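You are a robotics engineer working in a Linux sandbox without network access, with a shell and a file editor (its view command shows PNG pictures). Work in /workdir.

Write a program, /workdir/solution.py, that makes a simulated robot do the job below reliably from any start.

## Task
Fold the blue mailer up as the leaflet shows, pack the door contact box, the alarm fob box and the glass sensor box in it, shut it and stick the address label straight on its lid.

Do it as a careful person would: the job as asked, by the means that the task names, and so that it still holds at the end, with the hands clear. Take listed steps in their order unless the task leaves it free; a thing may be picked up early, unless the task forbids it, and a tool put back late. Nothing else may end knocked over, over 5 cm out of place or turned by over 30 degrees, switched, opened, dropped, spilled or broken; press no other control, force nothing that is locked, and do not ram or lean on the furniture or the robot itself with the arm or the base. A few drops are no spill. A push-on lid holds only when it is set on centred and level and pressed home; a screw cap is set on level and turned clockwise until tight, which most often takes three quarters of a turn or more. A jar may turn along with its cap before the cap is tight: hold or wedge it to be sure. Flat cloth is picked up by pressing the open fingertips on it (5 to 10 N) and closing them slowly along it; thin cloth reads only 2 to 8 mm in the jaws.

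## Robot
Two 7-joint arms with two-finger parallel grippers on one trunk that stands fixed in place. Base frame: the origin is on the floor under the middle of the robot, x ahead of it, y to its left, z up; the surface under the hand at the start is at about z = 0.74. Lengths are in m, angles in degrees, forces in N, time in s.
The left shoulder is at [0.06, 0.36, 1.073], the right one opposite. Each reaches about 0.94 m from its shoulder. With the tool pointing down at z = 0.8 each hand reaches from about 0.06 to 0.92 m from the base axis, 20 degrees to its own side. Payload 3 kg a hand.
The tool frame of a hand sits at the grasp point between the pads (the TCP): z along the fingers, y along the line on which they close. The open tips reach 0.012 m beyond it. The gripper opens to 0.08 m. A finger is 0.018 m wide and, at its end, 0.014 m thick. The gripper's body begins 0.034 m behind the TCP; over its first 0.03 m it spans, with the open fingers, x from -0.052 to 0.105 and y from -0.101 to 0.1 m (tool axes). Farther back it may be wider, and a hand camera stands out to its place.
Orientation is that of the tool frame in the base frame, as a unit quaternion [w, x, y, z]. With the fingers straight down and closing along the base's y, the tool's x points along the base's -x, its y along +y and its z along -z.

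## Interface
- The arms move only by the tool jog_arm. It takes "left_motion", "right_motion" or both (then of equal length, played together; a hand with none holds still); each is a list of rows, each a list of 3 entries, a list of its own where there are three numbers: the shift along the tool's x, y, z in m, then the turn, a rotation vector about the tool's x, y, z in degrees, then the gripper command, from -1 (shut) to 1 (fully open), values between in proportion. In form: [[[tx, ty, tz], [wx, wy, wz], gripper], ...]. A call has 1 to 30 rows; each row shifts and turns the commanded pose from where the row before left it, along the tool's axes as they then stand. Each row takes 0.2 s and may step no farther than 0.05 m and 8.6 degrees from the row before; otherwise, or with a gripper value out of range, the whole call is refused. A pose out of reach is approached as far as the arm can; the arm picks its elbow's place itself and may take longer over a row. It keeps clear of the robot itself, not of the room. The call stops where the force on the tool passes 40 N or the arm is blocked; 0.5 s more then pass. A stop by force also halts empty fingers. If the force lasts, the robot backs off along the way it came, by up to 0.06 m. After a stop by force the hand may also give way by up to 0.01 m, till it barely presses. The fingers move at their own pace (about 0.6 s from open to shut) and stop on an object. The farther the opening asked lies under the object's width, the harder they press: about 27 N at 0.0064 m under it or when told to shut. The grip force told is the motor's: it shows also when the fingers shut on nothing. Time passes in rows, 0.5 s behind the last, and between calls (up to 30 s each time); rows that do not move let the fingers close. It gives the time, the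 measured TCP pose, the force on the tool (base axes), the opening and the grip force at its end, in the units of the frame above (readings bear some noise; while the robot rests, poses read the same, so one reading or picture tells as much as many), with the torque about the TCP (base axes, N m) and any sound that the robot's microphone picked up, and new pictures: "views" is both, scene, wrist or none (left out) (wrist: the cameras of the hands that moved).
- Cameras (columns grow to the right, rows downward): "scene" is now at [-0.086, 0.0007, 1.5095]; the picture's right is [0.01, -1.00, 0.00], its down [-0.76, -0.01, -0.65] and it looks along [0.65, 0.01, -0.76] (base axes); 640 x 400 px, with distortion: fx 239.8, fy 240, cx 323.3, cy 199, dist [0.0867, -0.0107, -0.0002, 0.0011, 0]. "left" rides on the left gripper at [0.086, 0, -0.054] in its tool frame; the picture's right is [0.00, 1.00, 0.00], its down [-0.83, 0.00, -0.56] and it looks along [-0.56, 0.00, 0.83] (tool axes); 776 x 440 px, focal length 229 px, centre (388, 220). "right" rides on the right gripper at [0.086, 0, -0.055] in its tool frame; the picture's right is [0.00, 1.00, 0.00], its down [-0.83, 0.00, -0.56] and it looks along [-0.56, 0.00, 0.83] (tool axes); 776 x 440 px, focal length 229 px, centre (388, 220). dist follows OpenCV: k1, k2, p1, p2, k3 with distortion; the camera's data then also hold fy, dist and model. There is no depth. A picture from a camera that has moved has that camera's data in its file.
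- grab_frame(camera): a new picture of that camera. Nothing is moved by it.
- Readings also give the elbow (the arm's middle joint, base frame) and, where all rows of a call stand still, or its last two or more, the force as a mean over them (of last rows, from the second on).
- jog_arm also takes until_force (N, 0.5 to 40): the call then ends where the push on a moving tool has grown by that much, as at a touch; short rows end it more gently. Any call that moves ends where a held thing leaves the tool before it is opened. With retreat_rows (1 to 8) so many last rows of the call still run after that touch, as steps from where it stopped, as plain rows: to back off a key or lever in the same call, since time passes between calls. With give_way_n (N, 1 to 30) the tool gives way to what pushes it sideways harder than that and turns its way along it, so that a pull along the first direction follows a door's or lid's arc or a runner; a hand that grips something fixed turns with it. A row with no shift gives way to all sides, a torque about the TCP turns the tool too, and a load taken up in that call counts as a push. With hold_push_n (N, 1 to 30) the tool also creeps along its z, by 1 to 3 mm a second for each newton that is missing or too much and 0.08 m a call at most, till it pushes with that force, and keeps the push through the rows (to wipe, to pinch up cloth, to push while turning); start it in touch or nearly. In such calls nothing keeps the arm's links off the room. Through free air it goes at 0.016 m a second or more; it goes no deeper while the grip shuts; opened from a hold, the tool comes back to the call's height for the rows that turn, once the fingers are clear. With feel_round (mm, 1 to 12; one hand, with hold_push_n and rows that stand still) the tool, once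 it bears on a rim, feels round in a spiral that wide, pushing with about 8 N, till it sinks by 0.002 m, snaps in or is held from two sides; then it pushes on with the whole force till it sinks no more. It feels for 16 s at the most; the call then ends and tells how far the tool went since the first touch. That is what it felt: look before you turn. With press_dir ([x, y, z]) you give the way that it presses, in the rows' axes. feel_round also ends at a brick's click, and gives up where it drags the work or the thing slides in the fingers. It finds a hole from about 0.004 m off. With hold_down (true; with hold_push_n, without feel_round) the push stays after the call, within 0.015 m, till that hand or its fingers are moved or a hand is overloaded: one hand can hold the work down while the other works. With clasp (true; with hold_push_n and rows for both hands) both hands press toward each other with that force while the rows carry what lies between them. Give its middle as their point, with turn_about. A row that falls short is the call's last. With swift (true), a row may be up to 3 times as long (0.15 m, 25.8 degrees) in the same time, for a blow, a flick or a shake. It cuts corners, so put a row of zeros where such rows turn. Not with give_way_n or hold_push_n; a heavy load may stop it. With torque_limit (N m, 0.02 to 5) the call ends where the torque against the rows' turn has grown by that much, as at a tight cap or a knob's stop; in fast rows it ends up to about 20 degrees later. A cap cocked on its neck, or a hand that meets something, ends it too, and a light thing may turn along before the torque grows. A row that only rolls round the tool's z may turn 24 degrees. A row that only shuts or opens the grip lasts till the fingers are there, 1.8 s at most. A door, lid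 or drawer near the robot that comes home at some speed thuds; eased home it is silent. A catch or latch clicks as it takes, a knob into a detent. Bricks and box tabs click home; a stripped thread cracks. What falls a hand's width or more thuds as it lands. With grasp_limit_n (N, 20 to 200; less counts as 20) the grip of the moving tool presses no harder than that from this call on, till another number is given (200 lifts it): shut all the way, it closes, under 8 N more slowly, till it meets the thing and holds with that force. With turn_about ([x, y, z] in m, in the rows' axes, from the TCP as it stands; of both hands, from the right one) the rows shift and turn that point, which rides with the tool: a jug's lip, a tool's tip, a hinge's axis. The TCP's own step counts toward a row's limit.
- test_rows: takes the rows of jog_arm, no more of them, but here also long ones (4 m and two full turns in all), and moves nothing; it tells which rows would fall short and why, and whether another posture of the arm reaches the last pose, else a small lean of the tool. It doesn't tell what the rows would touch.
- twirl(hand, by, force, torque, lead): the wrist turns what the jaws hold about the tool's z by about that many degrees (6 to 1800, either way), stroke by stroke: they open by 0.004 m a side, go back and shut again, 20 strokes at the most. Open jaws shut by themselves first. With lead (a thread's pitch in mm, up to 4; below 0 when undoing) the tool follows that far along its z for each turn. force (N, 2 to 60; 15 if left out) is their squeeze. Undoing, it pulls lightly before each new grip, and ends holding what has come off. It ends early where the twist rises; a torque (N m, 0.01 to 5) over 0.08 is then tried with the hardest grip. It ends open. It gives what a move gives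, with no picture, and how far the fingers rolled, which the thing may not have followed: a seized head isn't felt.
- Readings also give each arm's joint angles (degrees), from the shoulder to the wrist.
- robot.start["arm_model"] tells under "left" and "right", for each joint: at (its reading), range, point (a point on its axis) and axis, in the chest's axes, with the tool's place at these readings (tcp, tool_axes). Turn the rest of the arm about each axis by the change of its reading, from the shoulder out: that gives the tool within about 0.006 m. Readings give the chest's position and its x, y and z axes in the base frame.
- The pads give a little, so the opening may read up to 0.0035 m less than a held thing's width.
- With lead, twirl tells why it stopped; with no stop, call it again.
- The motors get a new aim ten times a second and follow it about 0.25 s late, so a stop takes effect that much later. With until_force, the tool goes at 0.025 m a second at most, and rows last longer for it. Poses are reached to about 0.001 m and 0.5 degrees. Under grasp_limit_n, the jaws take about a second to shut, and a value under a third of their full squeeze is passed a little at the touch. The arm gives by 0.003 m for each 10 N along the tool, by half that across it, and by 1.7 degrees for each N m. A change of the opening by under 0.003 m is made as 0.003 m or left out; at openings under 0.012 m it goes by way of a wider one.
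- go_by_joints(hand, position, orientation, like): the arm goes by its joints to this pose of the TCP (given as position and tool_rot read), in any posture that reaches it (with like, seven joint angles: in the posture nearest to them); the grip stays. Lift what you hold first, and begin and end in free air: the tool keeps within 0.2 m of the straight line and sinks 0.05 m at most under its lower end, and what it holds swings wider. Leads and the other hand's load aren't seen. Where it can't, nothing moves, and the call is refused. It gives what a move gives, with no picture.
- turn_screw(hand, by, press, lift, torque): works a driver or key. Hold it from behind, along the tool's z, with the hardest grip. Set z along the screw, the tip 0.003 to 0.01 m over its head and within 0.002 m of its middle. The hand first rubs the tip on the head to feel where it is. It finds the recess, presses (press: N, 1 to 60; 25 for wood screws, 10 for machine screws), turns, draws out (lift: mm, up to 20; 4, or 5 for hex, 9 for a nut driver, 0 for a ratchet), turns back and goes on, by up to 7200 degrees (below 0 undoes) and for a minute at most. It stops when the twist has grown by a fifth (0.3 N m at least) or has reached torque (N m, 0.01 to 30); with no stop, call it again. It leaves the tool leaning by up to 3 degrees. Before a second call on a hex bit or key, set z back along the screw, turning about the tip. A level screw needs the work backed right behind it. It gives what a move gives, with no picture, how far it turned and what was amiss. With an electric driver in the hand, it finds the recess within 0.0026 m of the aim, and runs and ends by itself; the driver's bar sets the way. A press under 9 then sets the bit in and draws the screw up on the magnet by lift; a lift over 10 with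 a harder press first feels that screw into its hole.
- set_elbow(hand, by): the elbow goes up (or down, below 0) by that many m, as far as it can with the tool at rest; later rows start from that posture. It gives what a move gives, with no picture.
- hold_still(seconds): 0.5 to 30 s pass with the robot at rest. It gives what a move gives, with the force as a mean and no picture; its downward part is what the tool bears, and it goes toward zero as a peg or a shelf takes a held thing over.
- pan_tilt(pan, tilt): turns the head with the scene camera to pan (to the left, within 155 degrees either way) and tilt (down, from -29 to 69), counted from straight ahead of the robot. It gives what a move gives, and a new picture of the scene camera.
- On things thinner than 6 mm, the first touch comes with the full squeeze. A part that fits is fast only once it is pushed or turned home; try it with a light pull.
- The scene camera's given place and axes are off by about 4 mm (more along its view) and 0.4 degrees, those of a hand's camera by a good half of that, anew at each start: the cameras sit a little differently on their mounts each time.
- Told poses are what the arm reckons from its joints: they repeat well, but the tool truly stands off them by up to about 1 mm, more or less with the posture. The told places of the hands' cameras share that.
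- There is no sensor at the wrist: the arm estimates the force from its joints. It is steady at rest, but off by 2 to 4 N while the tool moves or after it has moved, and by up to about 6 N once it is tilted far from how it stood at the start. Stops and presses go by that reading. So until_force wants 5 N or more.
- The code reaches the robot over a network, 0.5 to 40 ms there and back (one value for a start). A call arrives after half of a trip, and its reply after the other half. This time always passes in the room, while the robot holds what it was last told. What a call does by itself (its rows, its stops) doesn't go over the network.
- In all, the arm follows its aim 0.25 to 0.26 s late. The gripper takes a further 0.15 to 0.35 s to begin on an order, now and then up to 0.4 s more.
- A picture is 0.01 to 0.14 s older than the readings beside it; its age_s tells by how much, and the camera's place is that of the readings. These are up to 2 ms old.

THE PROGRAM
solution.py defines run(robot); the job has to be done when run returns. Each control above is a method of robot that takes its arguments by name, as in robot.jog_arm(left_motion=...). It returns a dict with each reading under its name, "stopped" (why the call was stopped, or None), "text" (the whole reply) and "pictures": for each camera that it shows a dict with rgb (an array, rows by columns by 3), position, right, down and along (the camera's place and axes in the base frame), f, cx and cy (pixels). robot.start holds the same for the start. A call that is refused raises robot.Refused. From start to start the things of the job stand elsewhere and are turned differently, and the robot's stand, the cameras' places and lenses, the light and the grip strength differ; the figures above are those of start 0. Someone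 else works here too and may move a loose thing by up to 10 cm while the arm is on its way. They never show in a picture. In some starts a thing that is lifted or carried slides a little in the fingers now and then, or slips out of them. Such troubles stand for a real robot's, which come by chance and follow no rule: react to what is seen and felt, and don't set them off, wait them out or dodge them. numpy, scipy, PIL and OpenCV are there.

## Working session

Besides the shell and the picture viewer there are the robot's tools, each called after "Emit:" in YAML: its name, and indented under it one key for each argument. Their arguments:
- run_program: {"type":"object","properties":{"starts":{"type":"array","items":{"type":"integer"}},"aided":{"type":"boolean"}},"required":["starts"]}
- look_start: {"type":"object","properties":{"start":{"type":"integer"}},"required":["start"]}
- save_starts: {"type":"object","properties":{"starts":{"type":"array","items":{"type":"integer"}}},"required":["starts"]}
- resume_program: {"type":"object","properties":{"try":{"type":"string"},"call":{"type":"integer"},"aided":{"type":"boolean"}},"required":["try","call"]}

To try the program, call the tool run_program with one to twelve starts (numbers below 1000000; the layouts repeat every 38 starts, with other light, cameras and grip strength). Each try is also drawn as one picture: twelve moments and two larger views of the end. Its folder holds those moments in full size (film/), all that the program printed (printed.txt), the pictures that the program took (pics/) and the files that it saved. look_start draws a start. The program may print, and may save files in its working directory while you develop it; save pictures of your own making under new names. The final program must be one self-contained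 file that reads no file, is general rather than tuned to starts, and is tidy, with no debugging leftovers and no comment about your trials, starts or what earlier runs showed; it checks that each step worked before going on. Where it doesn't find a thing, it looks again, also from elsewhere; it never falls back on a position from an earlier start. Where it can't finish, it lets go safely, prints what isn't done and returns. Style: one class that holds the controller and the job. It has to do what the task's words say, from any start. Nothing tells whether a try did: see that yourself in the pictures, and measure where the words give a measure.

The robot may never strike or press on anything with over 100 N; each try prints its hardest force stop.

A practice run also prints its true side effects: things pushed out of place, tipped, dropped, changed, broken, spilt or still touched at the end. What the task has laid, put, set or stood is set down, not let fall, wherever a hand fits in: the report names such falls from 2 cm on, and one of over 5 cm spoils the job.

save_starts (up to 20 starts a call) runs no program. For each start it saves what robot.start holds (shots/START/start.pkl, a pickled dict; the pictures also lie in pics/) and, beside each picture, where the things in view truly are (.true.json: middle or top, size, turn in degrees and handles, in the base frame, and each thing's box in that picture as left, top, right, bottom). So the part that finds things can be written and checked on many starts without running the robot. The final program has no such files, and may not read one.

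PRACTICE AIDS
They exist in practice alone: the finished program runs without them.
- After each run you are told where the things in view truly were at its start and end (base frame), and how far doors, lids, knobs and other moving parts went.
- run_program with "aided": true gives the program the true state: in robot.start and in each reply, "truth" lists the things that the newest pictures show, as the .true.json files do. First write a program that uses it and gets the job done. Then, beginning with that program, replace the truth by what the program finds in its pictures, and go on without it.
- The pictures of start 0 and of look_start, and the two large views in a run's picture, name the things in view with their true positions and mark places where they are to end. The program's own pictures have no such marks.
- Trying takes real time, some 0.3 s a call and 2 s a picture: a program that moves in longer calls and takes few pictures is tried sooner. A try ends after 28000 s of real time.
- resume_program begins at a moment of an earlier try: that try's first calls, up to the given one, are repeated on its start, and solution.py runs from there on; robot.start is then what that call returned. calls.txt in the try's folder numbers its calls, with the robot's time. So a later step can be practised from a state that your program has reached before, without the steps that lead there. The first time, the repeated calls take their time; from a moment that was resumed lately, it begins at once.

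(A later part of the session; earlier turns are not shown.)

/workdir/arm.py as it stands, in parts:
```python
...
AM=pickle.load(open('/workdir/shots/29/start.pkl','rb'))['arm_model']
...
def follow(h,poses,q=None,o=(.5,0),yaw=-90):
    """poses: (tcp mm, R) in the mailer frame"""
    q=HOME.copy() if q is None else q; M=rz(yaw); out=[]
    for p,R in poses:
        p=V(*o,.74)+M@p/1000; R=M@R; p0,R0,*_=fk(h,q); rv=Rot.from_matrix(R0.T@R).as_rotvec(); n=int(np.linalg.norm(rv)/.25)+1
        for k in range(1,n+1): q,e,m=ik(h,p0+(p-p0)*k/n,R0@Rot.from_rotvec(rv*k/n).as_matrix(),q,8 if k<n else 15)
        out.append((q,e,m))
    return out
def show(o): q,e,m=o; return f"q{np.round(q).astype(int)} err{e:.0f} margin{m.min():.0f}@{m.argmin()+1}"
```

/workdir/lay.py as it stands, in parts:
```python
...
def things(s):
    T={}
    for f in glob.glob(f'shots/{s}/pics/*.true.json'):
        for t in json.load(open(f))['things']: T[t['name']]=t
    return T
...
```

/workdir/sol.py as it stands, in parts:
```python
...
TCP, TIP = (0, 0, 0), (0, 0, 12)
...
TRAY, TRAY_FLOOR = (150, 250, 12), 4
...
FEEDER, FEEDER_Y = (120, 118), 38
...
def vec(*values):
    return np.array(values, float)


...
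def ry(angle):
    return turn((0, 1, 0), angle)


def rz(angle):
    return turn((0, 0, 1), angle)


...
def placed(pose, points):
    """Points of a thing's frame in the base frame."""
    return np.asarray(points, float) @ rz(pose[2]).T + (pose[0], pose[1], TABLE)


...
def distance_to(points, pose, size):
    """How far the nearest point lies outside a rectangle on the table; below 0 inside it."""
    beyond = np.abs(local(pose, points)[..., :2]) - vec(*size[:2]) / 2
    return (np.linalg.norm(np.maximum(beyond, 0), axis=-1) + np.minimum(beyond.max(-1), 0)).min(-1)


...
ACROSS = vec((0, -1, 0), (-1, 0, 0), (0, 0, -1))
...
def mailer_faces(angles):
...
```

```bash
cd /workdir; cat > t9.py <<'E'
from sol import *
import arm,lay
np.set_printoptions(precision=0,suppress=True)
for x,y in ((400,0),(480,0),(480,120),(480,-120),(600,0)):
    o=''
    for h,s in (('left',-1),('right',1)):
        R=ry(25*s)@rz(90*s)@ACROSS
        r=arm.follow(h,[(vec(150*s,0,300)-R@vec(*TIP),R)]*3,o=(x/1000,y/1000))
        o+=' '+arm.show(r[-1])
    print(x,y,o)
print(arm.AM['left']['range'])
def dense(faces):
    return np.concatenate([np.linspace(a,b,8) for f in faces for a,b in zip(f,np.roll(f,-1,0))])
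for s in range(38):
    T=lay.things(s); P=lambda n:vec(T[n]['centre'][0]*1000,T[n]['centre'][1]*1000,T[n]['yaw'])
    if not all(n in T for n in('blue mailer','yellow pick tray','address label')): print(s,'missing'); continue
    m,tr,lab=P('blue mailer'),P('yellow pick tray'),P('address label'); fe=vec(*placed(lab,(0,38,0))[:2],lab[2])
    xs=placed(m,np.concatenate(mailer_faces({})))[:,0]
    def clr(p): return min(distance_to(p,tr,TRAY),distance_to(p,fe,FEEDER))
    def room(l,r,d):
        x=np.clip(480,xs.min()+90,xs.max()-d)
        out=[(X,Y,0) for X in np.linspace(-l,r,24) for Y in np.linspace(-70,70,8)]
        y=max(range(-250,251,5),key=lambda y:min(clr(placed((x,y,-90),out)),20)-abs(y)/100)
        return vec(x,y,-90),clr(placed((x,y,-90),out))
    g,c=room(280,246,330); pts=dense(mailer_faces({'front':86}))
    res=[]
    for lead in (1,2,4):
        poses=[m+(g-m)*vec(min(1,lead*t),min(1,lead*t),t) for t in np.linspace(0,1,21)]
        res.append((int(min(clr(placed(p,pts)) for p in poses)),int(max(placed(p,pts)[:,0].max() for p in poses)-xs.max())))
    r=[room(*a) for a in((280,246,150),(150,365,150),(260,260,150))]
    print(s,m,g[:2],int(c),res,*[f'{a[:2]}{int(b)}' for a,b in r])
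E
python t9.py
```

```text
400 0  q[ 58 -36 -34 156   4  43 -65] err0 margin18@4 q[ 58 -36 -34 156   4  43 -65] err0 margin18@4
480 0  q[ 69 -24 -48 143   8  44 -73] err0 margin31@4 q[ 69 -24 -48 143   8  44 -73] err0 margin31@4
480 120  q[ 50 -28 -45 146   6  52 -86] err0 margin28@4 q[ 65  -8 -31 134  26  41 -74] err0 margin40@4
480 -120  q[ 65  -8 -31 134  26  41 -74] err0 margin40@4 q[ 50 -28 -45 146   6  52 -86] err0 margin28@4
600 0  q[  7   4   8 120  30  54 -92] err0 margin54@4 q[  7   4   8 120  30  54 -92] err0 margin54@4
[[-164.0, 164.0], [-99.0, 99.0], [-164.0, 164.0], [6.0, 174.0], [-164.0, 164.0], [-33.0, 179.0], [-209.0, 119.0]]
0 [ 537.  -74. -111.] [480. -90.] 20 [(42, 0), (42, 0), (29, 0)] [480. -90.]20 [480.  20.]21 [480. -70.]20
1 [ 513. -159.  -61.] [ 480. -155.] 21 [(19, 0), (20, 0), (21, 0)] [ 480. -155.]21 [480. -25.]21 [ 480. -135.]21
2 [ 543.   88. -109.] [480.  65.] 24 [(34, 0), (34, 0), (34, 0)] [480.  65.]24 [480. 180.]20 [480.  75.]20
3 [ 533.  107. -105.] [480.   0.] 33 [(13, 0), (13, 0), (13, 0)] [480.   0.]33 [480.  90.]21 [480.   0.]28
4 [ 461. -162. -104.] [446. -90.] 21 [(62, 0), (62, 0), (62, 0)] [480. -95.]22 [480.   0.]46 [480. -75.]22
5 [527. -77. -98.] [ 480. -105.] 21 [(27, 0), (27, 0), (27, 0)] [ 480. -105.]21 [480.   0.]22 [480. -85.]21
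6 [577.  50. -96.] [529.   0.] 26 [(34, 0), (33, 0), (33, 0)] [529.   0.]26 [529. 105.]21 [529.   0.]21
7 [ 492. -126. -100.] [478. -95.] 24 [(58, 0), (58, 0), (58, 0)] [480. -95.]24 [480.   0.]59 [480. -75.]24
8 [ 431.   38. -111.] [413.   5.] 21 [(34, 0), (34, 0), (34, 0)] [480.  25.]18 [480. 145.]23 [480.  40.]23
9 [ 524.  -81. -115.] [ 480. -100.] 22 [(30, 0), (30, 0), (30, 0)] [ 480. -100.]22 [480.   0.]20 [480. -80.]22
10 missing
11 missing
12 [468. -73. -90.] [448. -45.] 20 [(3, 0), (3, 0), (3, 0)] [480. -50.]19 [480.  70.]20 [480. -30.]24
13 [466. -38. -96.] [451. -50.] 11 [(16, 0), (14, 0), (13, 0)] [480. -50.]10 [480.  75.]16 [480. -30.]13
14 [558. -49. -60.] [480. -60.] 21 [(34, 0), (34, 0), (35, 0)] [480. -60.]21 [480.  45.]20 [480. -40.]21
15 [ 478.   40. -108.] [462.   5.] 22 [(30, 0), (30, 0), (30, 0)] [480.  10.]22 [480. 130.]23 [480.  25.]23
16 [478.  41. -84.] [463.  30.] 23 [(30, 0), (30, 0), (30, 0)] [480.  40.]22 [480. 160.]23 [480.  55.]23
17 [ 597. -140. -111.] [ 526. -130.] 23 [(49, 0), (49, 0), (49, 0)] [ 526. -130.]23 [526.   0.]23 [ 526. -110.]23
18 [581.  91. -79.] [524.   0.] 25 [(40, 0), (33, 0), (33, 0)] [524.   0.]25 [524. 115.]22 [524.  10.]22
19 [506. -48. -77.] [480. -25.] 24 [(15, 0), (15, 0), (15, 0)] [480. -25.]24 [480.  80.]21 [480.  -5.]24
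20 [ 535.   30. -110.] [480.  15.] -1 [(16, 0), (16, 0), (16, 0)] [480.  15.]-1 [480. 140.]0 [480.  30.]0
21 missing
22 [437. -11. -77.] [423.   0.] 40 [(37, 0), (39, 0), (39, 0)] [480.   0.]35 [480.  95.]21 [480.   0.]31
23 [476. -42. -86.] [460. -40.] 16 [(20, 0), (20, 0), (20, 0)] [480. -40.]12 [480.  85.]17 [480. -20.]14
24 [ 391.   45. -113.] [371.  45.] 24 [(27, 0), (27, 0), (27, 0)] [480.  55.]10 [480. 180.]15 [480.  75.]13
25 [ 558.  -27. -138.] [ 480. -140.] 24 [(3, 14), (33, 0), (49, 0)] [ 480. -140.]24 [480. -10.]24 [ 480. -120.]24
26 [ 452.   10. -133.] [394. -20.] 22 [(22, 11), (23, 0), (26, 0)] [480. -50.]22 [480.  60.]23 [480. -30.]22
27 [484. -84. -67.] [ 464. -105.] 20 [(12, 0), (9, 0), (9, 0)] [ 480. -115.]7 [480.  35.]11 [480. -75.]10
28 [503. -16. -70.] [480. -35.] 23 [(29, 0), (29, 0), (29, 0)] [480. -35.]23 [480.  85.]24 [480. -15.]23
29 missing
30 [519. -74. -72.] [480. -80.] 24 [(24, 0), (26, 0), (26, 0)] [480. -80.]24 [480.   0.]25 [480. -60.]24
31 [ 441. -110.  -74.] [ 426. -135.] 22 [(37, 0), (34, 0), (33, 0)] [ 480. -130.]19 [480.   0.]20 [ 480. -110.]20
32 [492. -68. -70.] [475. -40.] 20 [(21, 0), (21, 0), (21, 0)] [480. -50.]21 [480.  60.]22 [480. -30.]21
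33 [545.  42. -57.] [480.   0.] 49 [(-1, 0), (-1, 0), (-3, 0)] [480.   0.]49 [480.   0.]33 [480.   0.]45
34 [ 561.   46. -103.] [501.   0.] 63 [(50, 0), (50, 0), (50, 0)] [501.   0.]63 [501.   0.]36 [501.   0.]67
35 [556. -55. -72.] [489. -95.] 23 [(41, 0), (41, 0), (41, 0)] [489. -95.]23 [489.   0.]30 [489. -75.]23
36 [499. -23. -72.] [480. -20.] 12 [(9, 0), (10, 0), (10, 0)] [480. -20.]12 [480. 105.]17 [480.  -5.]14
37 [ 575.  -14. -118.] [497.  10.] 23 [(26, 0), (29, 0), (29, 0)] [497.  10.]23 [497. 130.]24 [497.  25.]24
```

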